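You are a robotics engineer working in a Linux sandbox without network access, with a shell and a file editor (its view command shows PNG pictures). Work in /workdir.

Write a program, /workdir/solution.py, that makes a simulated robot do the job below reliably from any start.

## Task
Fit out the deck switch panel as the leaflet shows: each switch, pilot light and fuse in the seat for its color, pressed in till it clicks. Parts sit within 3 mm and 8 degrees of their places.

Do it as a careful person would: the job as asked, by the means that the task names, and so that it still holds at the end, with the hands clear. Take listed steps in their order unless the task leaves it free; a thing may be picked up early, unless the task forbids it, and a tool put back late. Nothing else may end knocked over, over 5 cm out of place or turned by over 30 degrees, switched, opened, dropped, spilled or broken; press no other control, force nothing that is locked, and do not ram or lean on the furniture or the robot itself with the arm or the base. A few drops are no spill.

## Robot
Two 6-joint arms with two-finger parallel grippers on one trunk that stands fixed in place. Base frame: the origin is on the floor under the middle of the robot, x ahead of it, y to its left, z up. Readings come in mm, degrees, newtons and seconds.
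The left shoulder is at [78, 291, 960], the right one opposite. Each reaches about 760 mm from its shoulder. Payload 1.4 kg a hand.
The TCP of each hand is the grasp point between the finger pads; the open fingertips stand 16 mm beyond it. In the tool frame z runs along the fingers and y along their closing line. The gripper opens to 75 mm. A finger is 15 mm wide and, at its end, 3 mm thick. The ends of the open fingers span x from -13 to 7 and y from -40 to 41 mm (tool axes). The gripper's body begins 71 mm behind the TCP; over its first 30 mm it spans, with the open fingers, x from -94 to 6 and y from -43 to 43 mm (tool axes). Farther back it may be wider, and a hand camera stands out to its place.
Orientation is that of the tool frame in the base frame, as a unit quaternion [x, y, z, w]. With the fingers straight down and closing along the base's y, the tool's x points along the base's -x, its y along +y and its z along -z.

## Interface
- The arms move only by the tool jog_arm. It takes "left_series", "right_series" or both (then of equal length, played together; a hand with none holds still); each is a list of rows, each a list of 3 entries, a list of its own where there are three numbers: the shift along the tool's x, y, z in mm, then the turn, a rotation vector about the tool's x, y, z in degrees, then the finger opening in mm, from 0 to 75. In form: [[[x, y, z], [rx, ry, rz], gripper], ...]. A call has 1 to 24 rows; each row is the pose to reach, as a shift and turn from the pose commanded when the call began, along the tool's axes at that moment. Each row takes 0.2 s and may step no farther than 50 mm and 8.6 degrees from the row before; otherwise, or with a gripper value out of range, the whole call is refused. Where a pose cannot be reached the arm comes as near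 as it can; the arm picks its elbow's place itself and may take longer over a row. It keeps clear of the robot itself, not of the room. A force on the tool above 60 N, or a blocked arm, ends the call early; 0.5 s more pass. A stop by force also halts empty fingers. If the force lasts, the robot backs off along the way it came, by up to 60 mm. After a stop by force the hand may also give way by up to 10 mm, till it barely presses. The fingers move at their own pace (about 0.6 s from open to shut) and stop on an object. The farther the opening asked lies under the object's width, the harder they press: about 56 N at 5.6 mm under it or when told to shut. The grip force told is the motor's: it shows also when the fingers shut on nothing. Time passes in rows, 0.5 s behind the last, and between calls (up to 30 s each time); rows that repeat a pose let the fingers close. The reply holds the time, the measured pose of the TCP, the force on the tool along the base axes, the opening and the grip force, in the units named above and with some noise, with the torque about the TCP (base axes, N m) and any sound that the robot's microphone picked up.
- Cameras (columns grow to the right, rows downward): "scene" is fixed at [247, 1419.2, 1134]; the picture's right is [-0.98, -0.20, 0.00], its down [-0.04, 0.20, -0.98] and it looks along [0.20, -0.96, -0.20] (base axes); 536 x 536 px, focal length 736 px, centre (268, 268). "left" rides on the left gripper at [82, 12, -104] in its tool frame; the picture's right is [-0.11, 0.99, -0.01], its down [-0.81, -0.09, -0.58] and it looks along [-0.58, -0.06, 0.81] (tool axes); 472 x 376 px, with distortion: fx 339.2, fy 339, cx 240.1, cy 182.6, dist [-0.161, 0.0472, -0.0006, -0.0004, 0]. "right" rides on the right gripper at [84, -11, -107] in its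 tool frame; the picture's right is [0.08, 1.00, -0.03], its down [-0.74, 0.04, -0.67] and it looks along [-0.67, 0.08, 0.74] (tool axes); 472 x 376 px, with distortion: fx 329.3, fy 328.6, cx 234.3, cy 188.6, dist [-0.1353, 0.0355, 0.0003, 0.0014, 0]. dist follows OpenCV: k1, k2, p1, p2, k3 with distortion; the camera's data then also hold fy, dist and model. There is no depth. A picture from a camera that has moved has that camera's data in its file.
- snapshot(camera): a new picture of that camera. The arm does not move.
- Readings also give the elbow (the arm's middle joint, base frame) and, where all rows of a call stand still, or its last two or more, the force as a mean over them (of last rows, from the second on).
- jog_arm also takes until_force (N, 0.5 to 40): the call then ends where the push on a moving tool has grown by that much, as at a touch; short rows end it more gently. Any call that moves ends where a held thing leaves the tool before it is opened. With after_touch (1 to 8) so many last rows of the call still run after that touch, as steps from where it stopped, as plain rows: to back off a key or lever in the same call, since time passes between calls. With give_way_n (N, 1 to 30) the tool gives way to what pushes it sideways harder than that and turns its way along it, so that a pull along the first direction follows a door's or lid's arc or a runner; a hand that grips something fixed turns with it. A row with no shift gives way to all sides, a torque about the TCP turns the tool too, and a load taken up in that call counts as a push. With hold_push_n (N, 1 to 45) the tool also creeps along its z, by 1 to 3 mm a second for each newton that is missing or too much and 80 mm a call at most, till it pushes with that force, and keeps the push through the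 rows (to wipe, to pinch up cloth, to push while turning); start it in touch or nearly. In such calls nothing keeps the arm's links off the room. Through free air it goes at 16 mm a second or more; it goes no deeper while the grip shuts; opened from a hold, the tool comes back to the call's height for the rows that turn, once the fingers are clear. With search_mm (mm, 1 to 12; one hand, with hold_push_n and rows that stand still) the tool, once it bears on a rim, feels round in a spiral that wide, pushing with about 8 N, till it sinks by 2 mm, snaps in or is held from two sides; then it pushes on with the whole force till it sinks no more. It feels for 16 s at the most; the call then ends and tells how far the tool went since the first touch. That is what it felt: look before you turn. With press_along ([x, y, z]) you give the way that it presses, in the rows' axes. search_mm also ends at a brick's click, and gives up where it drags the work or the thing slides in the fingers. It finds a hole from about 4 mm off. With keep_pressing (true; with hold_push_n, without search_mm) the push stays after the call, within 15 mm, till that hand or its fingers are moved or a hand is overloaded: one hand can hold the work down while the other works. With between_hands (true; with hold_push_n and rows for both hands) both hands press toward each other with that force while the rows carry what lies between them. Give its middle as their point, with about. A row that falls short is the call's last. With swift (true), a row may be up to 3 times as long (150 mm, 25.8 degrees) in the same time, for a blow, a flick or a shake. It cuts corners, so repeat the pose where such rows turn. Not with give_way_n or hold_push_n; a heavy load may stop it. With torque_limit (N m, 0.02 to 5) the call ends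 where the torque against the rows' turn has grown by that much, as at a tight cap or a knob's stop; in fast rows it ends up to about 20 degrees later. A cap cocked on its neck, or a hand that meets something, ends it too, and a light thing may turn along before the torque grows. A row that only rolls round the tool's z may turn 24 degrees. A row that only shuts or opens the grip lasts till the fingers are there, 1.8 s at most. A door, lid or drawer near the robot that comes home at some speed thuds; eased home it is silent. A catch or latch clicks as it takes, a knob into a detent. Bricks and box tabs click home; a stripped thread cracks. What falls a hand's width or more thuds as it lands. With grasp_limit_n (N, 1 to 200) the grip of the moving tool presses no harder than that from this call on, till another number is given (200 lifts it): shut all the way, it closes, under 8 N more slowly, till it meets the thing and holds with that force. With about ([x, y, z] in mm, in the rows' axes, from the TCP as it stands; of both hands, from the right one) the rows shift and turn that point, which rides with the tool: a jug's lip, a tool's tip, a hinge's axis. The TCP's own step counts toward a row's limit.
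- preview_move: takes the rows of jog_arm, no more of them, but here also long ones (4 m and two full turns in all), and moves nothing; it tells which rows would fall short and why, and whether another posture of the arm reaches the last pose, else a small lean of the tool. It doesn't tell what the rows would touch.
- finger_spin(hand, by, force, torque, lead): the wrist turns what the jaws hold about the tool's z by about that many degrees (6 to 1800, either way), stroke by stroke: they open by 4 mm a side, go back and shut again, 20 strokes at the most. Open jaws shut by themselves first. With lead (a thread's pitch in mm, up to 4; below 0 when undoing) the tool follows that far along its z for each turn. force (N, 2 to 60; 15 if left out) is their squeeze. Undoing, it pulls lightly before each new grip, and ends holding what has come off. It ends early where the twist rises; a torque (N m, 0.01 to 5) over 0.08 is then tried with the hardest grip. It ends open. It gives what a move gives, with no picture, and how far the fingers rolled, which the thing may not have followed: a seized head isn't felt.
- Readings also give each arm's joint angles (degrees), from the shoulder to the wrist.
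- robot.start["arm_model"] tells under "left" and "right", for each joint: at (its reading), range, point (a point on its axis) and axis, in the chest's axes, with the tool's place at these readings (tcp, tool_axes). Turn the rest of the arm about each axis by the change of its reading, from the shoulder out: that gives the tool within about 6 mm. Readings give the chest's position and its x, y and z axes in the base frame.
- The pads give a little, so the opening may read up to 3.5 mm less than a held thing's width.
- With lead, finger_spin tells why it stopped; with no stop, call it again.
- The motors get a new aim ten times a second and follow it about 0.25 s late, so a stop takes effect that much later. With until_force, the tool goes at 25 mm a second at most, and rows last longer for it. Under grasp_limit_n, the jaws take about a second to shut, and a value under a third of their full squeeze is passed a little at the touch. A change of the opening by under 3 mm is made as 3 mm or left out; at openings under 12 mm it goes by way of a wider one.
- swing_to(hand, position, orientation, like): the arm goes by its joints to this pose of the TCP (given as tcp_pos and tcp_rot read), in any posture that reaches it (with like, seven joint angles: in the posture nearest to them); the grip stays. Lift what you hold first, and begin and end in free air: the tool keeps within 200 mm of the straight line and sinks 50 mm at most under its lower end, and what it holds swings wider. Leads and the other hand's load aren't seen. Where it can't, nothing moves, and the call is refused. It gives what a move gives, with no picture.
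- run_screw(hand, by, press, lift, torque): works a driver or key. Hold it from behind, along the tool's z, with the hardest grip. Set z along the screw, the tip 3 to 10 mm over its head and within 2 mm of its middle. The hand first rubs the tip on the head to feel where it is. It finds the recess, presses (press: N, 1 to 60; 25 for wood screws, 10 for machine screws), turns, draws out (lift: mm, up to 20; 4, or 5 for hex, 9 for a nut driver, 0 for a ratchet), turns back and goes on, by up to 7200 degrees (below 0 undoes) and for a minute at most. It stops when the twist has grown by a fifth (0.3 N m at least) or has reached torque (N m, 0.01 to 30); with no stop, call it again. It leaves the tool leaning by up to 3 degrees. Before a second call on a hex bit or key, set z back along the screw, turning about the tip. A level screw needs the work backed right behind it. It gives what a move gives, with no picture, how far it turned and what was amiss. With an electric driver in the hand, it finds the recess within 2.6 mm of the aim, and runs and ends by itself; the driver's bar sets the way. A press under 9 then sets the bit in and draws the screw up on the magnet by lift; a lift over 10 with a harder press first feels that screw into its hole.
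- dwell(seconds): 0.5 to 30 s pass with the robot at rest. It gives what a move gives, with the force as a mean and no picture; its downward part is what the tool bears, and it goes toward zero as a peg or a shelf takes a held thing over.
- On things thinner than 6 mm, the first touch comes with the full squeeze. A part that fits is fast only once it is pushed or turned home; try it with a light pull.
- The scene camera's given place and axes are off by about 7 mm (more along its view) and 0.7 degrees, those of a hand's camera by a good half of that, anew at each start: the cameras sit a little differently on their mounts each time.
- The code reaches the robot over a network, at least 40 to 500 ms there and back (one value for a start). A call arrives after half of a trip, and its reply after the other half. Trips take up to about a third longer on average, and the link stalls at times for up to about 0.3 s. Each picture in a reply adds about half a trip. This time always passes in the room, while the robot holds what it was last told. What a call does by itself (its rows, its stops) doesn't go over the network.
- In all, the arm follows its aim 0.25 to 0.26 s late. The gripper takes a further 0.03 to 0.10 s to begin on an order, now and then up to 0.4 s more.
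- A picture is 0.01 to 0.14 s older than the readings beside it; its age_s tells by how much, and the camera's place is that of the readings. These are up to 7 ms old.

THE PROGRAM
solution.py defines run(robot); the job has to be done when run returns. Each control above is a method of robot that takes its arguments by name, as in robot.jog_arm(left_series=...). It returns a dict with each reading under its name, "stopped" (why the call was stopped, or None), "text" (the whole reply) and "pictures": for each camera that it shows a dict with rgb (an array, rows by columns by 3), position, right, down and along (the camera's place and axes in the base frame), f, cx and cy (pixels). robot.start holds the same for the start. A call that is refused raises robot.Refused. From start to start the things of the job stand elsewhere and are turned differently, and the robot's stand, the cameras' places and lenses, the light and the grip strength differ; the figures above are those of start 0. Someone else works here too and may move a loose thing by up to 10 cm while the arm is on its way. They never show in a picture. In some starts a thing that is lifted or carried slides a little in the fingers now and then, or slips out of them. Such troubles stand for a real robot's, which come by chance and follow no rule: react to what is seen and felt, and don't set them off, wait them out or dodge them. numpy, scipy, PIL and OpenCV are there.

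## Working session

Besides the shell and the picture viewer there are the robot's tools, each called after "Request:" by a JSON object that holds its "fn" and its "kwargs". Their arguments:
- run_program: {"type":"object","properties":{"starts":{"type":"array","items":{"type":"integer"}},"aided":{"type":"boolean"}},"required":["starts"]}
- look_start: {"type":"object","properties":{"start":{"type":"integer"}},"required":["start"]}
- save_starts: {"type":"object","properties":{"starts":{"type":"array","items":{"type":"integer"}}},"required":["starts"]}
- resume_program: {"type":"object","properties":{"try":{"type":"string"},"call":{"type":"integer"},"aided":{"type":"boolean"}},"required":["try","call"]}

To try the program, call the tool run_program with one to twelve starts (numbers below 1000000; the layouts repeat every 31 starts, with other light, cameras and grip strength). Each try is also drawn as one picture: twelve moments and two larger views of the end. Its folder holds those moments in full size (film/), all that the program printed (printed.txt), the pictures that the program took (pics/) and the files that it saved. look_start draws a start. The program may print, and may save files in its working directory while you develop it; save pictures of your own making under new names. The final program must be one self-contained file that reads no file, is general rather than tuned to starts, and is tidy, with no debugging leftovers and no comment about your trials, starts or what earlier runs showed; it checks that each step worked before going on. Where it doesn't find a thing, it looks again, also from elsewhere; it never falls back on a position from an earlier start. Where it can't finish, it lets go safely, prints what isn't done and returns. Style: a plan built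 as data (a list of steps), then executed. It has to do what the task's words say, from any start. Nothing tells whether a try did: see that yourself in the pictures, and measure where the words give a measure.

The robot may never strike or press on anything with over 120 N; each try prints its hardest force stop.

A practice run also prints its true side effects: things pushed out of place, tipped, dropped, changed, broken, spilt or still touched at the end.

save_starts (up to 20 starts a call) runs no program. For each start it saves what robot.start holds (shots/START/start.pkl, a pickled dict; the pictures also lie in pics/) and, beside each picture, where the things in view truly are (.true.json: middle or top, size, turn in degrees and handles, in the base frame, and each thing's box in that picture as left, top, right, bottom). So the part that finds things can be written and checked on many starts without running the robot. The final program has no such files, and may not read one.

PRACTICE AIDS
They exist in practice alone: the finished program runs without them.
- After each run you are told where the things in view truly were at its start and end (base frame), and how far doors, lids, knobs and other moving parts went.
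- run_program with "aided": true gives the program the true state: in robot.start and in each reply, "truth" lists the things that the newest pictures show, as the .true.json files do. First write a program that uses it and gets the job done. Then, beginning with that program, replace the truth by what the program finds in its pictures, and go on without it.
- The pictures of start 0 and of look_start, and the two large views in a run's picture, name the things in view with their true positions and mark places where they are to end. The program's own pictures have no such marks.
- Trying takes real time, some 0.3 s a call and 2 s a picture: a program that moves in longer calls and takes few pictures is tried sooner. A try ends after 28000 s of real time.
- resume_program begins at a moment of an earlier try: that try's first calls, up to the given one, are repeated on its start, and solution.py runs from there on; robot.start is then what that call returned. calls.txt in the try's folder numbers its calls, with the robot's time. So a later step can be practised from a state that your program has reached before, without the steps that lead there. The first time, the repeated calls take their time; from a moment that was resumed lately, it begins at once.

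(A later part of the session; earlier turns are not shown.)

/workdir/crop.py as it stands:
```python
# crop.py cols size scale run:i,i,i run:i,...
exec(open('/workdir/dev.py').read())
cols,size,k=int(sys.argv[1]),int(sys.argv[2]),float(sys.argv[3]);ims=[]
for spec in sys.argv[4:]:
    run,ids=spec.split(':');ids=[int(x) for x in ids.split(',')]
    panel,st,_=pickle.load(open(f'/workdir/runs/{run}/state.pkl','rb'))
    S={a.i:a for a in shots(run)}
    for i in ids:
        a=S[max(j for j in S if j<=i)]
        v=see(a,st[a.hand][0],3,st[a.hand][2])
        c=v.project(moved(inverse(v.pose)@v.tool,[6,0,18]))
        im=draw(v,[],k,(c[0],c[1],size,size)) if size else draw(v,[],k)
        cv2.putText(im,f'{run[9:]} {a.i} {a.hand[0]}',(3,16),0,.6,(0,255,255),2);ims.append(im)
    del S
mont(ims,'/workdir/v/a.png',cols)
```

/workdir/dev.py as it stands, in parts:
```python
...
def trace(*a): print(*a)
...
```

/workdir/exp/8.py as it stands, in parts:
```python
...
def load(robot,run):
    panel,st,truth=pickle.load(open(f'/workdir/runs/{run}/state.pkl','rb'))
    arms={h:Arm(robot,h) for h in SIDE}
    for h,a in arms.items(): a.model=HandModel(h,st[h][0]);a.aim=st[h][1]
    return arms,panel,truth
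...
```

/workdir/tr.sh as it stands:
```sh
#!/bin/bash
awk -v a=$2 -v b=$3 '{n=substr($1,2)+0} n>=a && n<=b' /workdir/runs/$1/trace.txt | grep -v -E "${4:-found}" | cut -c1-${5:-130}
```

Request:
{"fn": "run_program", "kwargs": {"starts": [5,8,12,1,2,3,4,6]}}

```text
start 5: the program ran to its end; ended at 1638 s after 910 calls; force stops 0; side effects: none; picture: runs/030_start5/film.png
truly, at the start (base frame, mm): rocker switch middle [335.0, 312.0, 760.0], turned 57.0 degrees; pilot light middle [423.0, -326.0, 762.0], turned -153.0 degrees; fuse middle [539.0, -176.0, 766.0], turned -60.0 degrees; rocker switch middle [353.0, 151.0, 760.0], turned 80.0 degrees; pilot light middle [387.0, -264.0, 762.0], turned 177.0 degrees; fuse middle [611.0, -299.0, 766.0], turned 120.0 degrees; rocker switch middle [497.0, 363.0, 760.0], turned -115.0 degrees; pilot light middle [432.0, -238.0, 762.0], turned 0.0 degrees; fuse middle [530.0, -264.0, 766.0], turned -60.0 degrees; rocker switch middle [584.0, 391.0, 760.0], turned -68.0 degrees; pilot light middle [504.0, -361.0, 762.0], turned -34.0 degrees; fuse middle [566.0, -325.0, 766.0], turned 120.0 degrees; pilot light middle [468.0, -299.0, 762.0], turned -17.0 degrees; fuse middle [494.0, -202.0, 766.0], turned 120.0 degrees; rocker switch middle [596.0, 468.0, 760.0], turned -117.0 degrees; pilot light middle [458.0, -387.0, 762.0], turned -22.0 degrees
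truly, at the end (base frame, mm): rocker switch middle [507.0, 124.0, 786.0], turned 90.0 degrees; pilot light middle [544.0, 77.0, 794.0], turned -89.0 degrees; fuse middle [589.0, 168.0, 796.0], turned -90.0 degrees; rocker switch middle [507.0, 168.0, 786.0], turned 90.0 degrees; pilot light middle [551.0, 123.0, 787.0], turned -138.0 degrees; fuse middle [589.0, 124.0, 796.0], turned 90.0 degrees; rocker switch middle [507.0, -11.0, 786.0], turned -90.0 degrees; pilot light middle [551.0, 168.0, 787.0], turned 45.0 degrees; fuse middle [589.0, 78.0, 796.0], turned -90.0 degrees; rocker switch middle [507.0, 34.0, 786.0], turned -90.0 degrees; pilot light middle [550.0, -56.0, 787.0], turned 0.0 degrees; fuse middle [589.0, 33.0, 796.0], turned 90.0 degrees; rocker switch middle [507.0, 79.0, 786.0], turned -90.0 degrees; pilot light middle [551.0, -11.0, 787.0], turned 20.0 degrees; fuse middle [589.0, -11.0, 796.0], turned 90.0 degrees; rocker switch middle [507.0, -55.0, 786.0], turned -90.0 degrees
not done: green light in seat 3
real 1391 s cpu 63

start 8: the program ran to its end; ended at 1948 s after 1030 calls; force stops 2, the hardest at 60 N; side effects: none; picture: runs/030_start8/film.png
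truly, at the start (base frame, mm): rocker switch middle [497.0, 521.0, 751.0], turned 62.0 degrees; pilot light middle [493.0, -173.0, 753.0], turned 32.0 degrees; fuse middle [700.0, -278.0, 757.0], turned 106.0 degrees; rocker switch middle [403.0, 482.0, 751.0], turned -80.0 degrees; pilot light middle [524.0, -316.0, 753.0], turned 81.0 degrees; fuse middle [632.0, -218.0, 757.0], turned -82.0 degrees; rocker switch middle [483.0, 318.0, 751.0], turned 127.0 degrees; pilot light middle [561.0, -233.0, 753.0], turned -163.0 degrees; fuse middle [670.0, -135.0, 757.0], turned 102.0 degrees; rocker switch middle [348.0, 269.0, 751.0], turned -71.0 degrees; pilot light middle [508.0, -245.0, 753.0], turned 68.0 degrees; fuse middle [685.0, -207.0, 757.0], turned -78.0 degrees; rocker switch middle [336.0, 210.0, 751.0], turned -77.0 degrees; pilot light middle [545.0, -162.0, 753.0], turned 67.0 degrees; fuse middle [617.0, -146.0, 757.0], turned -82.0 degrees; rocker switch middle [528.0, 465.0, 751.0], turned -105.0 degrees
truly, at the end (base frame, mm): rocker switch middle [513.0, 179.0, 777.0], turned 94.0 degrees; pilot light middle [554.0, 228.0, 779.0], turned 67.0 degrees; fuse middle [593.0, 230.0, 788.0], turned 94.0 degrees; rocker switch middle [510.0, 225.0, 777.0], turned -86.0 degrees; pilot light middle [567.0, 45.0, 779.0], turned 115.0 degrees; fuse middle [597.0, 185.0, 788.0], turned -86.0 degrees; rocker switch middle [522.0, 42.0, 777.0], turned 94.0 degrees; pilot light middle [561.0, 137.0, 779.0], turned -130.0 degrees; fuse middle [600.0, 139.0, 788.0], turned 94.0 degrees; rocker switch middle [519.0, 88.0, 777.0], turned -86.0 degrees; pilot light middle [564.0, 91.0, 779.0], turned 100.0 degrees; fuse middle [603.0, 93.0, 788.0], turned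 -86.0 degrees; rocker switch middle [516.0, 133.0, 777.0], turned -86.0 degrees; pilot light middle [558.0, 182.0, 779.0], turned 104.0 degrees; fuse middle [606.0, 47.0, 788.0], turned -86.0 degrees; rocker switch middle [525.0, -4.0, 777.0], turned -86.0 degrees
real 1615 s cpu 55

start 12: the program ran to its end; ended at 1849 s after 957 calls; force stops 0; side effects: none; picture: runs/030_start12/film.png
truly, at the start (base frame, mm): rocker switch middle [532.0, 456.0, 761.0], turned -44.0 degrees; pilot light middle [520.0, -205.0, 763.0], turned 133.0 degrees; fuse middle [601.0, -210.0, 768.0], turned 86.0 degrees; rocker switch middle [423.0, 502.0, 761.0], turned -73.0 degrees; pilot light middle [467.0, -119.0, 763.0], turned -168.0 degrees; fuse middle [666.0, -134.0, 768.0], turned -94.0 degrees; rocker switch middle [460.0, 364.0, 761.0], turned -121.0 degrees; pilot light middle [526.0, -124.0, 763.0], turned 146.0 degrees; fuse middle [655.0, -296.0, 768.0], turned -94.0 degrees; rocker switch middle [328.0, 336.0, 761.0], turned -75.0 degrees; pilot light middle [515.0, -285.0, 763.0], turned -73.0 degrees; fuse middle [607.0, -130.0, 768.0], turned -94.0 degrees; rocker switch middle [390.0, 217.0, 761.0], turned -43.0 degrees; pilot light middle [461.0, -200.0, 763.0], turned -133.0 degrees; fuse middle [661.0, -215.0, 768.0], turned 86.0 degrees; rocker switch middle [603.0, 482.0, 761.0], turned -88.0 degrees
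truly, at the end (base frame, mm): rocker switch middle [494.0, 197.0, 790.0], turned -83.0 degrees; pilot light middle [549.0, 153.0, 792.0], turned 154.0 degrees; fuse middle [581.0, 259.0, 802.0], turned 97.0 degrees; rocker switch middle [488.0, 248.0, 790.0], turned -83.0 degrees; pilot light middle [543.0, 203.0, 792.0], turned -133.0 degrees; fuse middle [586.0, 208.0, 802.0], turned -83.0 degrees; rocker switch middle [500.0, 147.0, 790.0], turned -83.0 degrees; pilot light middle [538.0, 254.0, 792.0], turned -178.0 degrees; fuse middle [592.0, 158.0, 802.0], turned -83.0 degrees; rocker switch middle [506.0, 97.0, 790.0], turned -83.0 degrees; pilot light middle [567.0, 2.0, 792.0], turned -37.0 degrees; fuse middle [598.0, 107.0, 802.0], turned -83.0 degrees; rocker switch middle [512.0, 46.0, 790.0], turned -83.0 degrees; pilot light middle [561.0, 52.0, 792.0], turned -111.0 degrees; fuse middle [610.0, 7.0, 802.0], turned 97.0 degrees; rocker switch middle [518.0, -4.0, 790.0], turned -83.0 degrees
real 1486 s cpu 53

start 1: the program ran to its end; ended at 1870 s after 935 calls; force stops 0; side effects: none; picture: runs/030_start1/film.png
truly, at the start (base frame, mm): rocker switch middle [558.0, 408.0, 764.0], turned 82.0 degrees; pilot light middle [426.0, -321.0, 766.0], turned -133.0 degrees; fuse middle [575.0, -155.0, 770.0], turned -81.0 degrees; rocker switch middle [400.0, 300.0, 764.0], turned -93.0 degrees; pilot light middle [477.0, -313.0, 766.0], turned -121.0 degrees; fuse middle [586.0, -224.0, 770.0], turned 99.0 degrees; rocker switch middle [491.0, 363.0, 764.0], turned 95.0 degrees; pilot light middle [455.0, -174.0, 766.0], turned -21.0 degrees; fuse middle [535.0, -232.0, 770.0], turned 99.0 degrees; rocker switch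 middle [338.0, 310.0, 764.0], turned -51.0 degrees; pilot light middle [415.0, -252.0, 766.0], turned 140.0 degrees; fuse middle [546.0, -302.0, 770.0], turned -81.0 degrees; rocker switch middle [361.0, 202.0, 764.0], turned -114.0 degrees; pilot light middle [404.0, -182.0, 766.0], turned 34.0 degrees; fuse middle [597.0, -294.0, 770.0], turned -81.0 degrees; rocker switch middle [382.0, 461.0, 764.0], turned -108.0 degrees
truly, at the end (base frame, mm): rocker switch middle [504.0, 126.0, 789.0], turned 90.0 degrees; pilot light middle [548.0, 170.0, 791.0], turned -91.0 degrees; fuse middle [585.0, 170.0, 799.0], turned -90.0 degrees; rocker switch middle [505.0, 170.0, 789.0], turned -91.0 degrees; pilot light middle [546.0, -7.0, 791.0], turned -90.0 degrees; fuse middle [608.0, -221.0, 770.0], turned 98.0 degrees; rocker switch middle [503.0, -6.0, 789.0], turned 90.0 degrees; pilot light middle [485.0, -208.0, 774.0], turned -48.0 degrees; fuse middle [585.0, 81.0, 800.0], turned 90.0 degrees; rocker switch middle [504.0, 38.0, 789.0], turned -90.0 degrees; pilot light middle [547.0, 38.0, 791.0], turned 155.0 degrees; fuse middle [584.0, 37.0, 799.0], turned -90.0 degrees; rocker switch middle [504.0, 82.0, 789.0], turned -90.0 degrees; pilot light middle [547.0, 126.0, 791.0], turned 79.0 degrees; fuse middle [584.0, -51.0, 799.0], turned -90.0 degrees; rocker switch middle [503.0, -50.0, 789.0], turned -90.0 degrees
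not done: red fuse in seat 2
not done: green light in seat 3
real 1564 s cpu 78

start 2: the program ran to its end; ended at 1723 s after 863 calls; force stops 0; side effects: none; picture: runs/030_start2/film.png
truly, at the start (base frame, mm): rocker switch middle [415.0, 288.0, 762.0], turned -64.0 degrees; pilot light middle [456.0, -217.0, 764.0], turned 17.0 degrees; fuse middle [574.0, -133.0, 768.0], turned 96.0 degrees; rocker switch middle [340.0, 400.0, 762.0], turned 132.0 degrees; pilot light middle [402.0, -223.0, 764.0], turned -10.0 degrees; fuse middle [521.0, -138.0, 768.0], turned -84.0 degrees; rocker switch middle [499.0, 516.0, 762.0], turned 62.0 degrees; pilot light middle [410.0, -295.0, 764.0], turned -64.0 degrees; fuse middle [588.0, -277.0, 768.0], turned 96.0 degrees; rocker switch middle [444.0, 453.0, 762.0], turned -106.0 degrees; pilot light middle [395.0, -150.0, 764.0], turned -97.0 degrees; fuse middle [528.0, -210.0, 768.0], turned 96.0 degrees; rocker switch middle [553.0, 434.0, 762.0], turned -75.0 degrees; pilot light middle [463.0, -290.0, 764.0], turned -125.0 degrees; fuse middle [581.0, -205.0, 768.0], turned -84.0 degrees; rocker switch middle [487.0, 291.0, 762.0], turned -116.0 degrees
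truly, at the end (base frame, mm): rocker switch middle [518.0, 167.0, 788.0], turned -85.0 degrees; pilot light middle [558.0, 217.0, 790.0], turned 69.0 degrees; fuse middle [597.0, 220.0, 799.0], turned 95.0 degrees; rocker switch middle [514.0, 213.0, 788.0], turned 95.0 degrees; pilot light middle [562.0, 171.0, 790.0], turned 39.0 degrees; fuse middle [601.0, 174.0, 799.0], turned -85.0 degrees; rocker switch middle [529.0, 31.0, 788.0], turned 95.0 degrees; pilot light middle [566.0, 126.0, 790.0], turned -29.0 degrees; fuse middle [605.0, 129.0, 799.0], turned 95.0 degrees; rocker switch middle [533.0, -14.0, 788.0], turned -85.0 degrees; pilot light middle [570.0, 80.0, 790.0], turned -63.0 degrees; fuse middle [608.0, 84.0, 799.0], turned 95.0 degrees; rocker switch middle [522.0, 122.0, 788.0], turned -85.0 degrees; pilot light middle [573.0, 35.0, 790.0], turned -89.0 degrees; fuse middle [616.0, -7.0, 799.0], turned -85.0 degrees; rocker switch middle [525.0, 77.0, 788.0], turned -85.0 degrees
real 1398 s cpu 56

start 3: the program ran to its end; ended at 1829 s after 992 calls; force stops 1, the hardest at 60 N; side effects: none; picture: runs/030_start3/film.png
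truly, at the start (base frame, mm): rocker switch middle [644.0, 423.0, 759.0], turned -89.0 degrees; pilot light middle [352.0, -343.0, 761.0], turned 148.0 degrees; fuse middle [558.0, -290.0, 766.0], turned 82.0 degrees; rocker switch middle [603.0, 349.0, 759.0], turned 76.0 degrees; pilot light middle [421.0, -271.0, 761.0], turned 171.0 degrees; fuse middle [569.0, -211.0, 766.0], turned 86.0 degrees; rocker switch middle [368.0, 316.0, 759.0], turned -135.0 degrees; pilot light middle [373.0, -184.0, 761.0], turned -83.0 degrees; fuse middle [511.0, -203.0, 766.0], turned 81.0 degrees; rocker switch middle [518.0, 467.0, 759.0], turned 69.0 degrees; pilot light middle [363.0, -263.0, 761.0], turned 67.0 degrees; fuse middle [489.0, -361.0, 766.0], turned 82.0 degrees; rocker switch middle [365.0, 248.0, 759.0], turned -99.0 degrees; pilot light middle [410.0, -351.0, 761.0], turned -139.0 degrees; fuse middle [500.0, -282.0, 766.0], turned 82.0 degrees; rocker switch middle [501.0, 322.0, 759.0], turned -108.0 degrees
truly, at the end (base frame, mm): rocker switch middle [519.0, 140.0, 788.0], turned -93.0 degrees; pilot light middle [566.0, 87.0, 789.0], turned -155.0 degrees; rocker switch middle [522.0, 190.0, 788.0], turned 87.0 degrees; fuse middle [611.0, 136.0, 800.0], turned 87.0 degrees; rocker switch middle [512.0, -10.0, 788.0], turned -93.0 degrees; fuse middle [609.0, 86.0, 799.0], turned 87.0 degrees; rocker switch middle [509.0, -61.0, 788.0], turned 87.0 degrees; pilot light middle [558.0, -63.0, 789.0], turned 79.0 degrees; fuse middle [606.0, 35.0, 800.0], turned 87.0 degrees; rocker switch middle [517.0, 90.0, 788.0], turned -93.0 degrees; pilot light middle [561.0, -13.0, 789.0], turned -97.0 degrees; fuse middle [601.0, -65.0, 799.0], turned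 87.0 degrees; rocker switch middle [514.0, 40.0, 788.0], turned -93.0 degrees; pilot light middle [563.0, 37.0, 789.0], turned -51.0 degrees; fuse middle [604.0, -15.0, 799.0], turned 87.0 degrees; parts block middle [463.0, -278.0, 751.0], turned -98.0 degrees
real 1500 s cpu 73

start 4: the program ran to its end; ended at 1726 s after 980 calls; force stops 0; side effects: none; picture: runs/030_start4/film.png
truly, at the start (base frame, mm): rocker switch middle [669.0, 287.0, 760.0], turned 76.0 degrees; pilot light middle [450.0, -181.0, 763.0], turned -13.0 degrees; fuse middle [572.0, -248.0, 767.0], turned -115.0 degrees; rocker switch middle [412.0, 264.0, 760.0], turned -145.0 degrees; pilot light middle [374.0, -321.0, 763.0], turned 10.0 degrees; fuse middle [585.0, -345.0, 767.0], turned 61.0 degrees; rocker switch middle [456.0, 387.0, 760.0], turned 66.0 degrees; pilot light middle [464.0, -279.0, 763.0], turned 61.0 degrees; fuse middle [623.0, -276.0, 767.0], turned 65.0 degrees; rocker switch middle [475.0, 446.0, 760.0], turned 94.0 degrees; pilot light middle [412.0, -251.0, 763.0], turned -114.0 degrees; fuse middle [495.0, -387.0, 767.0], turned -119.0 degrees; rocker switch middle [622.0, 362.0, 760.0], turned 74.0 degrees; pilot light middle [502.0, -209.0, 763.0], turned 38.0 degrees; fuse middle [533.0, -317.0, 767.0], turned 65.0 degrees; rocker switch middle [599.0, 469.0, 760.0], turned -81.0 degrees
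truly, at the end (base frame, mm): rocker switch middle [541.0, 117.0, 789.0], turned 85.0 degrees; pilot light middle [593.0, 163.0, 791.0], turned 12.0 degrees; fuse middle [636.0, 160.0, 801.0], turned -95.0 degrees; pilot light middle [577.0, -36.0, 791.0], turned 37.0 degrees; fuse middle [632.0, 110.0, 801.0], turned 85.0 degrees; rocker switch middle [536.0, 67.0, 789.0], turned 85.0 degrees; pilot light middle [591.0, 68.0, 806.0], turned 103.0 degrees; fuse middle [627.0, 60.0, 801.0], turned 85.0 degrees; rocker switch middle [532.0, 18.0, 789.0], turned 85.0 degrees; pilot light middle [581.0, 14.0, 791.0], turned -110.0 degrees; fuse middle [623.0, 9.0, 801.0], turned -95.0 degrees; rocker switch middle [528.0, -32.0, 789.0], turned 85.0 degrees; pilot light middle [589.0, 113.0, 791.0], turned 63.0 degrees; fuse middle [615.0, -90.0, 801.0], turned 85.0 degrees; rocker switch middle [524.0, -82.0, 789.0], turned -95.0 degrees; pilot light middle [572.0, -86.0, 791.0], turned -61.0 degrees
not done: green light in seat 3
real 1438 s cpu 62

start 6: the program ran to its end; ended at 1990 s after 997 calls; force stops 0; side effects: none; picture: runs/030_start6/film.png
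truly, at the start (base frame, mm): rocker switch middle [430.0, 489.0, 755.0], turned 75.0 degrees; pilot light middle [407.0, -265.0, 757.0], turned 1.0 degrees; fuse middle [572.0, -169.0, 761.0], turned 100.0 degrees; rocker switch middle [349.0, 457.0, 755.0], turned -93.0 degrees; pilot light middle [469.0, -328.0, 757.0], turned 52.0 degrees; fuse middle [582.0, -240.0, 761.0], turned 98.0 degrees; rocker switch middle [526.0, 389.0, 755.0], turned 88.0 degrees; pilot light middle [459.0, -257.0, 757.0], turned 180.0 degrees; fuse middle [540.0, -318.0, 761.0], turned 98.0 degrees; rocker switch middle [423.0, 417.0, 755.0], turned -73.0 degrees; pilot light middle [448.0, -186.0, 757.0], turned -70.0 degrees; fuse middle [530.0, -247.0, 761.0], turned 98.0 degrees; rocker switch middle [518.0, 333.0, 755.0], turned -94.0 degrees; pilot light middle [417.0, -336.0, 757.0], turned -167.0 degrees; fuse middle [519.0, -176.0, 761.0], turned 98.0 degrees; rocker switch middle [452.0, 326.0, 755.0], turned -140.0 degrees
truly, at the end (base frame, mm): rocker switch middle [498.0, 212.0, 781.0], turned 92.0 degrees; pilot light middle [542.0, 213.0, 782.0], turned 48.0 degrees; fuse middle [580.0, 215.0, 791.0], turned 92.0 degrees; rocker switch middle [499.0, 167.0, 781.0], turned -89.0 degrees; pilot light middle [547.0, 34.0, 782.0], turned 78.0 degrees; fuse middle [582.0, 170.0, 791.0], turned 92.0 degrees; rocker switch middle [503.0, 33.0, 781.0], turned 92.0 degrees; pilot light middle [545.0, 124.0, 782.0], turned -134.0 degrees; fuse middle [583.0, 125.0, 791.0], turned 92.0 degrees; rocker switch middle [502.0, 77.0, 781.0], turned -88.0 degrees; pilot light middle [548.0, -11.0, 782.0], turned -54.0 degrees; fuse middle [584.0, 80.0, 791.0], turned 92.0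 degrees; rocker switch middle [501.0, 122.0, 781.0], turned -89.0 degrees; pilot light middle [543.0, 169.0, 782.0], turned -120.0 degrees; fuse middle [585.0, 35.0, 791.0], turned 92.0 degrees; rocker switch middle [504.0, -12.0, 781.0], turned -88.0 degrees
real 1623 s cpu 66
```

```bash
cd /workdir; for s in 5 8 12 1 2 3 4 6; do echo == $s; grep -E '!!' runs/030_start$s/trace.txt | cut -c1-150 | head -14; done
```

```text
== 5
#525 !! jog_arm stopped in row 10 (right hand): the arm was blocked; the commanded pose is now the measured one []
#540 !! SETBACK green light in seat 3 the part is not where it was
#568 !! SETBACK green light in seat 3 the part is not where it was
#596 !! SETBACK green light in seat 3 the part is not where it was
== 8
#206 !! jog_arm stopped in row 9 (left hand): the force on the tool passed its limit at 60 N (the readings are from after the stop); the commanded pos
#458 !! jog_arm stopped in row 6 (left hand): the force on the tool passed its limit at 60 N (the readings are from after the stop); the commanded pos
== 12
== 1
#210 !! SETBACK red fuse in seat 2 no such part is in sight and reach
#229 !! SETBACK red fuse in seat 2 no such part is in sight and reach
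#246 !! SETBACK red fuse in seat 2 no such part is in sight and reach
#436 !! jog_arm stopped in row 8 (left hand): the held thing left the tool; the commanded pose is now the measured one []
#440 !! SETBACK green light in seat 1 stopped in row 8 (left hand): the held thing left the tool; the commanded pose is now the measured one
#526 !! SETBACK green light in seat 3 no such part is in sight and reach
#545 !! SETBACK green light in seat 3 no such part is in sight and reach
#562 !! SETBACK green light in seat 3 no such part is in sight and reach
#658 !! SETBACK red light in seat 6 the fingers missed the part
== 2
== 3
#538 !! jog_arm stopped in row 1 (left hand): the force on the tool passed its limit at 60 N (the readings are from after the stop); the commanded pos
#542 !! SETBACK green light in seat 1 stopped in row 1 (left hand): the force on the tool passed its limit at 60 N (the readings are from after the st
#784 !! jog_arm stopped in row 6 (left hand): the held thing left the tool; the commanded pose is now the measured one []
#788 !! SETBACK black switch in seat 1 stopped in row 6 (left hand): the held thing left the tool; the commanded pose is now the measured one
== 4
#571 !! jog_arm stopped in row 10 (right hand): the arm was blocked; the commanded pose is now the measured one []
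#586 !! SETBACK green light in seat 3 the part is not where it was
#614 !! SETBACK green light in seat 3 the part is not where it was
#642 !! SETBACK green light in seat 3 the part is not where it was
== 6
#738 !! SETBACK black switch in seat 1 the part is not where it was
```

```bash
cd /workdir && ./tr.sh 030_start5 490 541 'found|part [0-9]|held|panel' 120; ./tr.sh 030_start4 530 587 'found|part [0-9]|held|panel' 120;  python crop.py 4 200 1.4 030_start5:510,540 030_start4:555,586
```

```text
#512   hover 0 1 -0.2 0.1 16.0 | 0.1 0.3 -0.5
#513    down -0.1 -0.3 11.5 | 0.0 0.0 -0.2 [0.7 0.9 3.9]
#514    push 6 (0.0, 8) -1.5 -0.9 10.0 | -0.2 0.2 -0.2 [0.9 0.  5.1] False
#515    push 11 (0.0, 15) -2.6 -1.8 8.2 | -0.5 0.5 -0.1 [-2.7 -2.1 10.3] False
#516    lowered -1.1 0.2 11.4 | 0.6 -0.6 -0.0 [1.7 1.6 3.6]
#517    push 3 (0.0, 4) -1.1 -0.3 10.2 | 0.3 -0.5 -0.1 [-1.6 -1.1  5.8] False
#518    stroke 11 (0.0, 15) -1.5 -0.1 9.7 | 0.3 -0.2 -0.1 [-3.1 -1.6  7.9] False
#519    stroke 16 (0.0, 22) -1.2 -0.3 10.1 | 0.0 -0.1 -0.1 [0.5 0.4 8.3] False
#520    stroke 22 (0.0, 30) -1.3 0.5 9.8 | 0.3 -0.1 0.0 [-1.2 -2.7  8.6] False
#521    stroke 28 (0.0, 38) -1.1 0.4 9.6 | 0.4 -0.3 -0.1 [-2.2 -3.3  7.4] False
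#522    stroke 33 (0.05, 42) -0.4 1.2 9.3 | 0.3 -0.1 -0.1 [-4.3 -2.7  4.4] False
#523    stroke 37 (0.15, 41) -0.8 2.1 9.5 | 0.8 -0.1 0.1 [-2.1 -2.6  8.1] False
#524    stroke 41 (0.2, 42) -0.7 3.3 9.3 | 1.2 -0.1 0.3 [-2.6 -1.1  8.4] False
#525 !! jog_arm stopped in row 10 (right hand): the arm was blocked; the commanded pose is now the measured one []
#527    push 0 (0.0, 0) 1.0 2.2 11.0 | 1.1 -0.5 -0.1 [-2.6 -1.7  0.8] False
#530 green light in seat 3 [548.1  79.3 792.5] [('left', 22, 14, 2)]
#540 !! SETBACK green light in seat 3 the part is not where it was
#532 green light in seat 3 [ 461.9 -277.1  758.8] [('right', 40, 16, 2)]
#558   hover 0 3 -0.2 -0.3 17.2 | -0.2 0.2 0.1
#559    down 1.0 0.5 12.1 | 0.1 -0.1 0.0 [-0.6 -0.4  1.3]
#560    push 6 (0.0, 9) 0.4 -0.3 10.4 | -0.2 0.0 0.0 [-2.3 -1.2  5.3] False
#561    push 11 (0.0, 17) -0.7 -1.4 8.1 | -0.3 0.3 -0.0 [ 0.7  0.  13.5] False
#562    lowered 1.4 0.8 12.1 | 0.6 -0.6 0.1 [1.2 0.1 6.2]
#563    push 3 (0.0, 5) 1.3 -0.2 10.9 | 0.2 -0.0 0.0 [-3.3 -2.6  4.8] False
#564    stroke 11 (0.0, 17) 1.7 -0.2 10.9 | -0.0 0.3 -0.2 [-1.5 -1.9  8.5] False
#565    stroke 16 (0.0, 25) 1.9 -0.7 11.0 | -0.1 0.1 -0.2 [-0.3 -0.1  8.3] False
#566    stroke 22 (0.0, 34) 1.0 0.3 10.8 | 0.3 -0.3 -0.2 [-1.2 -1.4  4.2] False
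#567    stroke 28 (0.0, 43) 1.2 0.4 10.5 | 0.2 -0.1 -0.1 [-4.1 -2.9  8.3] False
#568    stroke 33 (0.15, 42) 1.4 0.4 10.3 | -0.1 0.2 -0.1 [-6.  -3.4  5. ] False
#569    stroke 37 (0.25, 41) 1.1 0.2 10.4 | 0.7 -0.7 -0.1 [-3.9 -2.5  4. ] False
#570    stroke 41 (0.3, 42) 1.7 0.2 10.1 | 0.3 -0.3 -0.1 [-5.3 -3.8  6.3] False
#571 !! jog_arm stopped in row 10 (right hand): the arm was blocked; the commanded pose is now the measured one []
#573    push 0 (0.0, 0) 2.6 1.2 18.2 | 0.5 -0.5 -0.1 [-3.2 -2.  -0.7] False
#576 green light in seat 3 [582.9  63.4 800.3] [('left', 26, 16, 2)]
#586 !! SETBACK green light in seat 3 the part is not where it was
```

View /workdir/v/a.png

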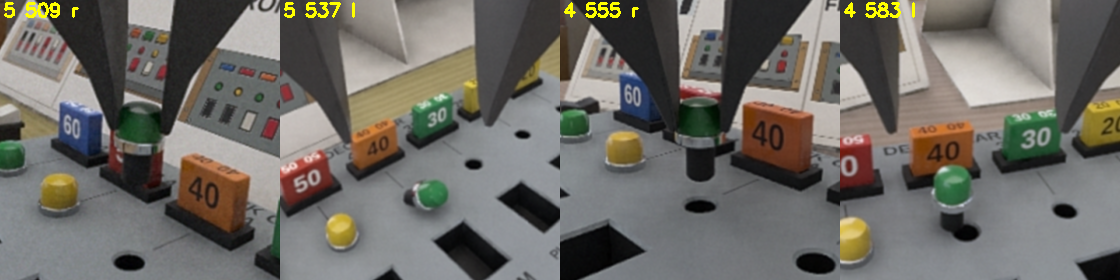

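```bash
cd /workdir && cat > ent.py <<'E'
import re,sys,glob,pickle
D={'fuse':13,'light':14,'switch':18.3}
want=sys.argv[2].split(',')
for run in sorted(glob.glob('/workdir/runs/'+sys.argv[1]+'*')):
    sc=None;rows=[]
    import numpy
    sc=pickle.load(open(run+'/state.pkl','rb'))[0][4]
    for l in open(run+'/trace.txt'):
        m=re.match(r"#(\d+) (\w+) (\w+) in seat (\d) \[.*?\] \[\('(\w+)', (-?\d+), (\d+), (\w+)\)(.)",l)
        if m: rows.append([m[3],m[9]==']',f"{run[-2:]} #{m[1]} {m[3][0]}{m[4]} {m[5][0]}{m[6]}:"]);d=D[m[3]]*sc
        m=re.match(r"#\d+ +(down|lowered|push \d+|stroke \d+|hover -?\d+) (\(.*?\) |\d )?(\S+) (\S+) (\S+) \|",l)
        if m and rows:
            t=m[1].split()
            rows[-1].append(f"H{t[1]}" if t[0]=='hover' else f"{t[0][0]}{t[1] if len(t)>1 else ''}={d-float(m[5]):.1f}"+('*' if l.strip().endswith('True') and t[-1]!='0' else ''))
    for r in rows:
        if r[0] in want and r[1]: print(*[x for x in r[2:] if not x.startswith('p0')][:int(sys.argv[3])])
E
python ent.py 030 fuse 30 | awk 'NR%2==0'| cut -c1-150;  python ent.py 030 light 30 | cut -c1-130
```

```text
t1 #246 f3 r48: H0 d=1.1 p6=4.7 p11=10.2 l=3.0 p3=5.1 s11=7.7 s16=8.4 s22=9.0 s28=8.9 s33=13.9*
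t1 #338 f5 r32: H0 d=2.4 p6=4.4 p11=8.3 l=3.2 p3=5.0 s11=5.3 s16=7.9 s22=8.5 s28=8.4 s33=13.5*
12 #158 f1 l34: H0 d=2.5 p6=4.3 p11=10.2 l=7.9 p3=8.4 s11=9.1 s16=10.0 s22=14.1*
12 #320 f3 l34: H0 d=2.6 p6=4.9 p11=10.7 l=7.5 p3=8.8 s11=9.5 s16=13.8*
12 #449 f5 r46: H0 d=2.5 p6=8.1 l=5.7 p3=7.3 s11=11.7 s16=11.6 s22=12.4 s28=15.8*
t2 #149 f1 l38: H0 d=2.0 p6=5.6 l=5.9 p3=6.4 s11=12.7*
t2 #268 f3 l38: H0 d=2.3 p6=5.2 l=5.8 p3=6.4 s11=8.4 s16=12.6*
t2 #354 f5 r48: H0 d=1.7 p6=8.7 l=7.0 p3=8.7 s11=13.4*
t3 #159 f1 l40: H0 d=2.6 p6=5.7 l=7.0 p3=8.0 s11=14.2*
t3 #323 f3 l40: H0 d=3.6 p6=6.5 l=8.9 p3=9.6 s11=14.4*
t3 #441 f5 r38: H0 d=0.7 p6=5.5 l=4.1 p3=8.0 s11=10.6 s16=14.1*
t4 #154 f1 l46: H0 d=4.0 p6=7.6 l=8.1 p3=9.1 s11=11.4 s16=14.6*
t4 #304 f3 l46: H0 d=3.4 p6=9.4 l=9.0 p3=10.1 s11=13.5 s16=14.7*
t4 #388 f5 r38: H0 d=3.2 p6=9.0 l=7.1 p3=9.0 s11=14.5*
t5 #156 f1 l36: H0 d=2.8 p6=7.6 l=7.7 p3=8.5 s11=12.5*
t5 #266 f3 r52: H0 d=1.0 p6=8.5 l=6.2 p3=7.6 s11=13.1*
t5 #339 f5 r36: H0 d=2.7 p6=7.5 l=5.8 p3=7.4 s11=12.5*
t6 #154 f1 l36: H0 d=2.5 p6=4.6 p11=11.0 l=5.9 p3=8.0 s11=8.2 s16=9.0 s22=13.3*
t6 #329 f3 l36: H0 d=2.2 p6=4.6 p11=8.8 l=3.7 p3=5.5 s11=8.1 s16=8.5 s22=9.7 s28=13.0*
t6 #422 f5 r42: H0 d=-0.7 p6=1.1 H-2 d=2.5 p6=5.0 p11=10.3 l=6.5 p3=7.9 s11=9.2 s16=9.8 s22=13.6*
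t8 #162 f1 l34: H0 d=1.7 p6=2.8 p11=6.7 l=4.3 p3=4.6 s11=8.3 s16=8.2 s22=8.5 s28=8.9
t8 #339 f3 l40: H0 d=1.4 p6=4.0 p11=7.7 l=4.1 p3=5.0 s11=7.9 s16=8.2 s22=8.9 s28=12.6*
t8 #463 f5 r44: H0 d=2.9 p6=5.6 l=3.6 p3=5.1 s11=6.4 s16=9.6 s22=10.6 s28=11.3 s33=15.3*
t1 #415 l1 l34:
t1 #460 l1 r46: H0 d=6.9 l=11.8 p3=12.9 s11=12.9 s16=14.2*
t1 #491 l2 l28: H0 d=6.2 l=12.5 p3=12.8 s11=13.9*
t1 #562 l4 r28: H0 d=1.0 p6=10.5 l=8.4 p3=10.3 s11=11.7 s16=12.1 s22=12.1 s28=12.8*
t1 #596 l5 r24: H0 d=6.3 l=12.6 p3=13.3 s11=13.8 s16=14.4*
t1 #635 l6 r20:
t1 #675 l6 r20: H0 d=6.1 l=12.0 p3=12.3 s11=12.1 s16=13.0 s22=12.5 s28=12.6 s33=13.4*
12 #523 l1 l36: H0 d=6.5 l=14.3 p3=14.7 s11=16.1*
12 #562 l2 l28: H0 d=6.5 l=14.3 p3=14.7 s11=14.6 s16=16.4*
12 #597 l3 r46: H0 d=0.7 p6=15.2 l=12.3 p3=14.3 s11=14.5 s16=16.0*
12 #632 l4 r38: H0 d=0.8 p6=15.4 l=12.9 p3=14.9 s11=14.7 s16=15.4 s22=16.0*
12 #669 l5 r34: H0 d=2.1 p6=15.0 l=12.5 p3=14.7 s11=15.0 s16=16.5*
12 #701 l6 r28: H0 d=5.8 l=14.2 p3=14.7 s11=16.1*
t2 #422 l1 l42: H0 d=7.0 l=14.9 p3=16.1 s11=18.9 s16=18.8 s22=19.7*
t2 #459 l2 l36: H0 d=7.2 l=11.9 p3=12.3 s11=12.2 s16=12.8 s22=13.8*
t2 #491 l3 r46: H0 d=6.3 l=10.0 p3=13.4 s11=13.7 s16=13.8 s22=13.8 s28=14.0 s33=14.4*
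t2 #534 l4 l24: H0 d=5.7 l=13.0 p3=13.3 s11=13.4 s16=13.6 s22=14.8*
t2 #577 l5 r36: H0 d=4.4 p6=12.8 l=11.1 p3=12.5 s11=12.4 s16=12.4 s22=13.9*
t2 #612 l6 r32: H0 d=7.5 l=12.0 p3=12.6 s11=13.1 s16=13.1 s22=14.3*
t3 #521 l1 l24:
t3 #562 l1 l26: H0 d=4.6 p6=12.3 l=13.0 p3=15.3 s11=16.3*
t3 #596 l2 l46: H0 d=6.8 l=13.5 p3=14.2 s11=14.6 s16=15.3*
t3 #628 l3 r38: H0 d=1.3 p6=15.0 l=12.7 p3=14.7 s11=15.5*
t3 #662 l4 r32: H0 d=3.9 p6=15.7* l=14.1 p3=15.6*
t3 #699 l5 r26: H0 d=6.8 l=13.8 p3=14.6 s11=15.5*
t3 #733 l6 r22: H0 d=5.8 l=13.9 p3=14.1 s11=15.5*
t4 #452 l1 l34: H0 d=5.4 l=14.5 p3=14.9 s11=15.3 s16=15.4 s22=14.9 s28=15.2 s33=15.1 s37=15.5 s41=15.9*
t4 #494 l2 l46: H0 d=1.3 p6=9.4 l=13.4 p3=14.1 s11=14.0 s16=13.9 s22=14.1 s28=14.3 s33=13.9 s37=14.3 s41=14.1 s45=14.3 s49=15.4*
t4 #532 l3 r40: H0 d=2.8 p6=4.5 p11=6.8 l=2.8 p3=4.0 s11=4.0 s16=3.9 s22=4.1 s28=4.4 s33=4.6 s37=4.5 s41=4.8
t4 #576 l3 l26:
t4 #605 l3 l26:
t4 #633 l3 l26:
t4 #642 l4 r32: H0 d=1.1 p6=14.7 l=12.7 p3=14.4 s11=14.4 s16=14.2 s22=15.2 s28=15.1 s33=16.2*
t4 #687 l5 r28: H0 d=5.6 l=14.1 p3=14.3 s11=14.4 s16=14.5 s22=14.9 s28=15.5*
t4 #730 l6 r22: H0 d=2.8 p6=14.5 l=13.1 p3=14.3 s11=14.1 s16=14.8 s22=14.7 s28=14.2 s33=14.3 s37=14.3 s41=16.2*
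t5 #405 l1 l40: H0 d=5.1 l=12.2 p3=13.4 s11=13.8 s16=13.6 s22=13.5 s28=13.4 s33=13.6 s37=14.9*
t5 #448 l2 l40: H0 d=3.1 p6=7.6 l=12.1 p3=13.6 s11=13.7 s16=13.3 s22=13.6 s28=13.5 s33=13.4 s37=13.7 s41=14.5*
t5 #489 l3 r36: H0 d=1.9 p6=3.4 p11=5.2 l=2.0 p3=3.2 s11=3.7 s16=3.3 s22=3.6 s28=3.8 s33=4.1 s37=3.9 s41=4.1
t5 #530 l3 l22:
t5 #559 l3 l22:
t5 #587 l3 l22:
t5 #596 l4 r32: H0 d=2.6 p6=13.6 l=11.8 p3=13.1 s11=13.7 s16=13.0 s22=12.6 s28=12.1 s33=12.7 s37=14.1*
t5 #638 l5 r26: H0 d=6.2 l=12.3 p3=12.9 s11=12.6 s16=13.1 s22=12.8 s28=12.9 s33=12.8 s37=14.3*
t5 #672 l6 r22: H0 d=5.6 l=11.7 p3=12.9 s11=13.3 s16=13.1 s22=13.0 s28=13.0 s33=13.1 s37=14.3*
t6 #512 l1 l42: H0 d=5.8 l=12.1 p3=13.2 s11=14.3*
t6 #551 l2 r48: H0 d=2.0 p6=13.9 l=11.2 p3=13.2 s11=14.9*
t6 #588 l3 r42: H0 d=2.3 p6=12.1 l=13.0 p3=14.4*
t6 #621 l4 l28: H0 d=6.8 l=13.2 p3=13.6 s11=14.6*
t6 #656 l5 r30: H0 d=4.6 p6=13.7 l=12.1 p3=13.2 s11=14.7*
t6 #688 l6 r26: H0 d=2.7 p6=13.8 l=12.5 p3=13.8 s11=14.9*
t8 #548 l1 l38: H0 d=5.1 l=13.0 p3=13.5 s11=13.4 s16=13.7 s22=13.5 s28=14.9*
t8 #594 l2 l46: H0 d=0.4 p6=8.3 l=11.8 p3=12.7 s11=12.6 s16=12.9 s22=12.5 s28=12.7 s33=12.5 s37=13.6*
t8 #636 l3 r44: H0 d=6.5 l=11.4 p3=12.9 s11=13.4 s16=13.3 s22=14.4*
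t8 #677 l4 r38: H0 d=-0.4 p6=12.4 l=11.3 p3=13.2 s11=13.0 s16=13.8 s22=13.3 s28=13.4 s33=13.9 s37=14.8*
t8 #722 l5 r32: H0 d=7.8 l=12.6 p3=13.3 s11=13.0 s16=13.4 s22=13.1 s28=13.6 s33=14.6*
t8 #766 l6 r28: H0 d=1.7 p6=14.6 l=13.0 p3=14.5 s11=14.1 s16=15.0 s22=15.0 s28=15.0 s33=14.9 s37=16.2*
```

```bash
cd /workdir && ./tr.sh 030_start1 110 135 'held|panel|switch' 110;  ./tr.sh 030_start1 205 229 'held|panel|switch' 110; ./tr.sh 030_start1 415 460 'xx' 110 | grep -v 'found.*\(red\|yellow\)'; ./tr.sh 030_start1 635 660 'xx' 110
```

```text
#126   found fuse yellow [ 595.1 -292.6  762.6] 10 0.94 [('fy', 0.88), ('fy', 0.91), ('fy', 0.94), ('fy', 0.9)
#126   found fuse orange [ 533.3 -231.   761.5] 10 0.91 [('fo', 0.9), ('fo', 0.91), ('fo', 0.88), ('fo', 0.85)
#126   found fuse yellow [ 521.5 -161.5  762.6] 8 0.91 [('fy', 0.85), ('fy', 0.91), ('fy', 0.88)]
#126   found fuse orange [ 583.9 -222.2  761.5] 15 0.86 [('fo', 0.86), ('fo', 0.77), ('fo', 0.84)]
#126   found light green [ 452.9 -172.6  761.2] -1 0.85 [('lg', 0.85), ('lg', 0.66), ('lg', 0.76)]
#126   found light green [ 423.8 -320.8  761.5] 0 0.83 [('lg', 0.82), ('lg', 0.83)]
#126   found fuse green [ 544.6 -301.3  761.7] 7 0.83 [('fg', 0.8), ('fg', 0.79), ('fg', 0.83), ('fg', 0.78), 
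#126   found fuse blue [ 573.1 -153.1  761.7] 9 0.81 [('fb', 0.77), ('fb', 0.66), ('fb', 0.81)]
#126   found light red [ 464.2 -242.5  761.2] 1 0.81 [('lr', 0.77), ('lr', 0.81), ('lr', 0.8), ('lr', 0.73), (
#126   found light yellow [ 474.9 -311.4  761.6] -1 0.8 [('ly', 0.78), ('ly', 0.73), ('ly', 0.8), ('ly', 0.67)
#126   found light red [ 413.3 -250.5  761.4] 0 0.77 [('lr', 0.77), ('lr', 0.65)]
#126   found light yellow [ 401.2 -181.9  761.6] 0 0.66 [('ly', 0.63), ('ly', 0.66)]
#126 blue fuse in seat 1 [ 573.1 -153.1  761.7] [('right', 32, 27, 4), ('left', 36, 27, 0)]
#130    part 1.83 -0.1 -1.2 0.1 | 0.0 -0.0 -0.6
#132    part 1.83 0.3 -0.3 0.3 | -0.0 -0.0 0.2
#134    part 1.89 -0.1 0.3 -0.1 | 0.0 -0.0 0.1
#205    stroke 28 (0.0, 37) -0.8 -0.2 3.3 | 0.0 -0.3 0.2 [-3.5  0.6  5.2] False
#206    stroke 33 (0.0, 43) -0.7 -0.2 -0.4 | 0.1 -0.1 0.1 [-0.3 -0.6  4.5] True
#207    push 0 (0.0, 0) -0.3 -0.3 0.4 | 0.1 -0.3 0.1 [-1.4  1.8  2. ] True
#210 !! SETBACK red fuse in seat 2 no such part is in sight and reach
#229   found fuse orange [ 533.1 -231.   761.8] 10 0.95 [('fo', 0.92), ('ly', 0.56), ('fo', 0.54), ('fo', 0.95
#229   found fuse yellow [ 595.2 -292.5  761.6] 11 0.93 [('fy', 0.9), ('fy', 0.92), ('fy', 0.93)]
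#229   found light green [ 424.  -320.2  761.6] 0 0.92 [('lg', 0.58), ('lg', 0.83), ('lg', 0.77), ('lg', 0.92)
#229   found fuse yellow [ 522.1 -162.1  762.2] 8 0.9 [('fy', 0.9), ('ly', 0.55), ('fy', 0.88), ('fy', 0.88)]
#229   found light green [ 452.7 -173.   761.1] 0 0.87 [('lg', 0.83), ('lg', 0.87), ('lg', 0.8)]
#229   found fuse green [ 545.2 -300.8  761.6] 9 0.87 [('fg', 0.79), ('fg', 0.8), ('fg', 0.87), ('fg', 0.74), 
#229   found fuse orange [ 584.5 -222.9  761.6] 10 0.85 [('fo', 0.79), ('fo', 0.85), ('lr', 0.62), ('fo', 0.83
#229   found light red [ 413.2 -250.7  761.1] 0 0.84 [('lr', 0.72), ('lr', 0.84), ('lr', 0.71)]
#229   found light red [ 464.  -242.6  761.4] 0 0.81 [('lr', 0.81), ('lr', 0.8), ('lr', 0.61)]
#229   found light yellow [ 401.7 -181.4  761.7] -1 0.79 [('ly', 0.67), ('ly', 0.79), ('ly', 0.67)]
#229   found light yellow [ 474.9 -311.6  761.6] -1 0.79 [('ly', 0.73), ('ly', 0.71), ('ly', 0.79), ('ly', 0.7
#229 !! SETBACK red fuse in seat 2 no such part is in sight and reach
#415 green light in seat 1 [ 453.  -172.8  761.1] [('left', 34, 14, 0)]
#423    part 1.86 1.3 -1.7 -0.1 | 0.0 -0.0 -0.0
#425    part 1.85 0.2 0.1 0.4 | -0.0 0.0 -0.0
#427    part 1.84 -0.5 -0.2 0.0 | -0.0 0.0 0.1
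#432    part 1.84 -0.0 -0.5 0.7 | 0.0 0.0 -0.1
#432   at part 4 0.5 0.1 -1.1 | -0.2 -0.0 0.1
#435    held 1.20 w 12.5 -1.2 1.0 -3.2 | 0.3 0.2 -0.0
#436 !! jog_arm stopped in row 8 (left hand): the held thing left the tool; the commanded pose is now the meas
#440 !! SETBACK green light in seat 1 stopped in row 8 (left hand): the held thing left the tool; the commande
#460   found fuse orange [ 584.8 -223.9  761.9] 9 0.91 [('fr', 0.65), ('fo', 0.74), ('fo', 0.91)]
#460   found light green [ 422.9 -320.6  761.6] 0 0.81 [('lg', 0.76), ('lg', 0.81), ('lg', 0.76)]
#460 green light in seat 1 [ 422.9 -320.6  761.6] [('right', 46, 14, 0)]
#635 red light in seat 6 [ 465.  -245.3  761.2] [('right', 20, 14, 5)]
#639    part 1.74 0.8 0.1 -0.3 | -0.0 0.0 0.1
#641    part 1.85 0.6 0.4 -0.3 | -0.0 -0.0 -0.1
#643    part 1.53 0.4 -0.4 0.6 | 0.0 0.0 0.1
#654    part 1.35 0.6 0.5 0.2 | 0.0 -0.0 0.0
#654   at part 9 3.4 0.4 6.0 | 0.1 -1.2 0.1
#658 !! SETBACK red light in seat 6 the fingers missed the part
```

```bash
cd /workdir && ./tr.sh 030_start3 521 562 'found.*(red|yellow)' 110; ./tr.sh 030_start3 765 812 'found.*(red|white)' 110;  ./tr.sh 030_start6 90 105 'xx' 80 | grep black; ./tr.sh 030_start6 722 760 'found.*(red|white)' 90; python crop.py 4 260 1.1 030_start1:432,654,450 030_start3:534
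```

```text
#521 green light in seat 1 [ 370.3 -182.3  755.9] [('left', 24, 16, 0)]
#529    part 1.84 2.5 -2.1 -1.1 | -0.0 -0.0 0.1
#531    part 1.79 0.0 0.1 0.2 | -0.0 -0.0 -0.2
#533    part 1.66 -0.2 0.1 0.6 | -0.0 -0.0 -0.1
#537    part 1.75 -0.1 -0.2 0.7 | -0.0 0.0 0.0
#537   at part 3 -0.0 0.2 -0.6 | -0.3 -0.2 -0.1
#538 !! jog_arm stopped in row 1 (left hand): the force on the tool passed its limit at 60 N (the readings are
#542 !! SETBACK green light in seat 1 stopped in row 1 (left hand): the force on the tool passed its limit at 
#562   found light green [ 349.4 -342.4  756.1] 0 0.86 [('lg', 0.78), ('lg', 0.86), ('lg', 0.72)]
#562   found light green [ 372.  -184.3  756. ] 0 0.8 [('lg', 0.8), ('lg', 0.74), ('lg', 0.79)]
#562 green light in seat 1 [ 372.  -184.3  756. ] [('left', 26, 16, 0)]
#769    part 1.93 0.5 -0.2 -0.6 | 0.0 0.0 -0.0
#771    part 1.94 -0.1 0.1 0.2 | -0.0 0.0 -0.1
#773    part 1.91 0.2 -0.8 0.1 | -0.0 0.1 -0.0
#780    part 1.90 0.4 0.5 0.6 | -0.0 0.0 0.0
#780   at part 6 -0.9 -0.6 -0.8 | -0.2 -0.7 0.1
#783    held 1.98 w 20.1 -1.2 0.9 -1.0 | 0.2 1.1 -0.1
#784 !! jog_arm stopped in row 6 (left hand): the held thing left the tool; the commanded pose is now the meas
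#788 !! SETBACK black switch in seat 1 stopped in row 6 (left hand): the held thing left the tool; the command
#805   found switch black [597.8 348.9 756.1] 166 0.94 [('sb', 0.9), ('sb', 0.9), ('sb', 0.94), ('sb', 0.94), 
#805   found switch black [641.  422.  755.2] 1 0.94 [('sb', 0.91), ('sb', 0.91), ('sb', 0.93), ('sb', 0.93), 
#805 black switch in seat 1 [597.8 348.9 756.1] [('left', 20, 21, 0)]
#809    part 1.94 0.0 -0.1 -0.2 | -0.0 0.0 -0.1
#811    part 1.94 0.2 -0.2 -0.1 | -0.0 0.0 -0.0
#722    stroke 11 (0.0, 12) 1.2 1.0 -1.5 | -0.0 0.2 0.1 [-2.5 -0.8  4.4] True
#723    push 0 (0.0, 0) 1.6 1.3 -0.8 | 0.1 0.2 0.0 [-0.4 -0.3  0.5] True
#726 black switch in seat 1 [346.1 457.5 752.8] [('left', 18, 19, 0)]
#733    part 1.95 -0.3 -0.2 0.6 | -0.0 0.0 0.3
#735    part 0.12 -0.1 0.0 -0.1 | -0.0 0.0 0.0
#738 !! SETBACK black switch in seat 1 the part is not where it was
#755   found switch black [427.  489.1 752.8] 165 0.97 [('sb', 0.93), ('sb', 0.81), ('sb',
#755   found switch black [329.7 543.4 752.8] -7 0.96 [('sb', 0.96), ('sb', 0.95)]
#755 black switch in seat 1 [427.  489.1 752.8] [('left', 18, 19, 0)]
#759    part 1.94 0.4 -0.5 -0.3 | -0.0 0.0 0.3
```

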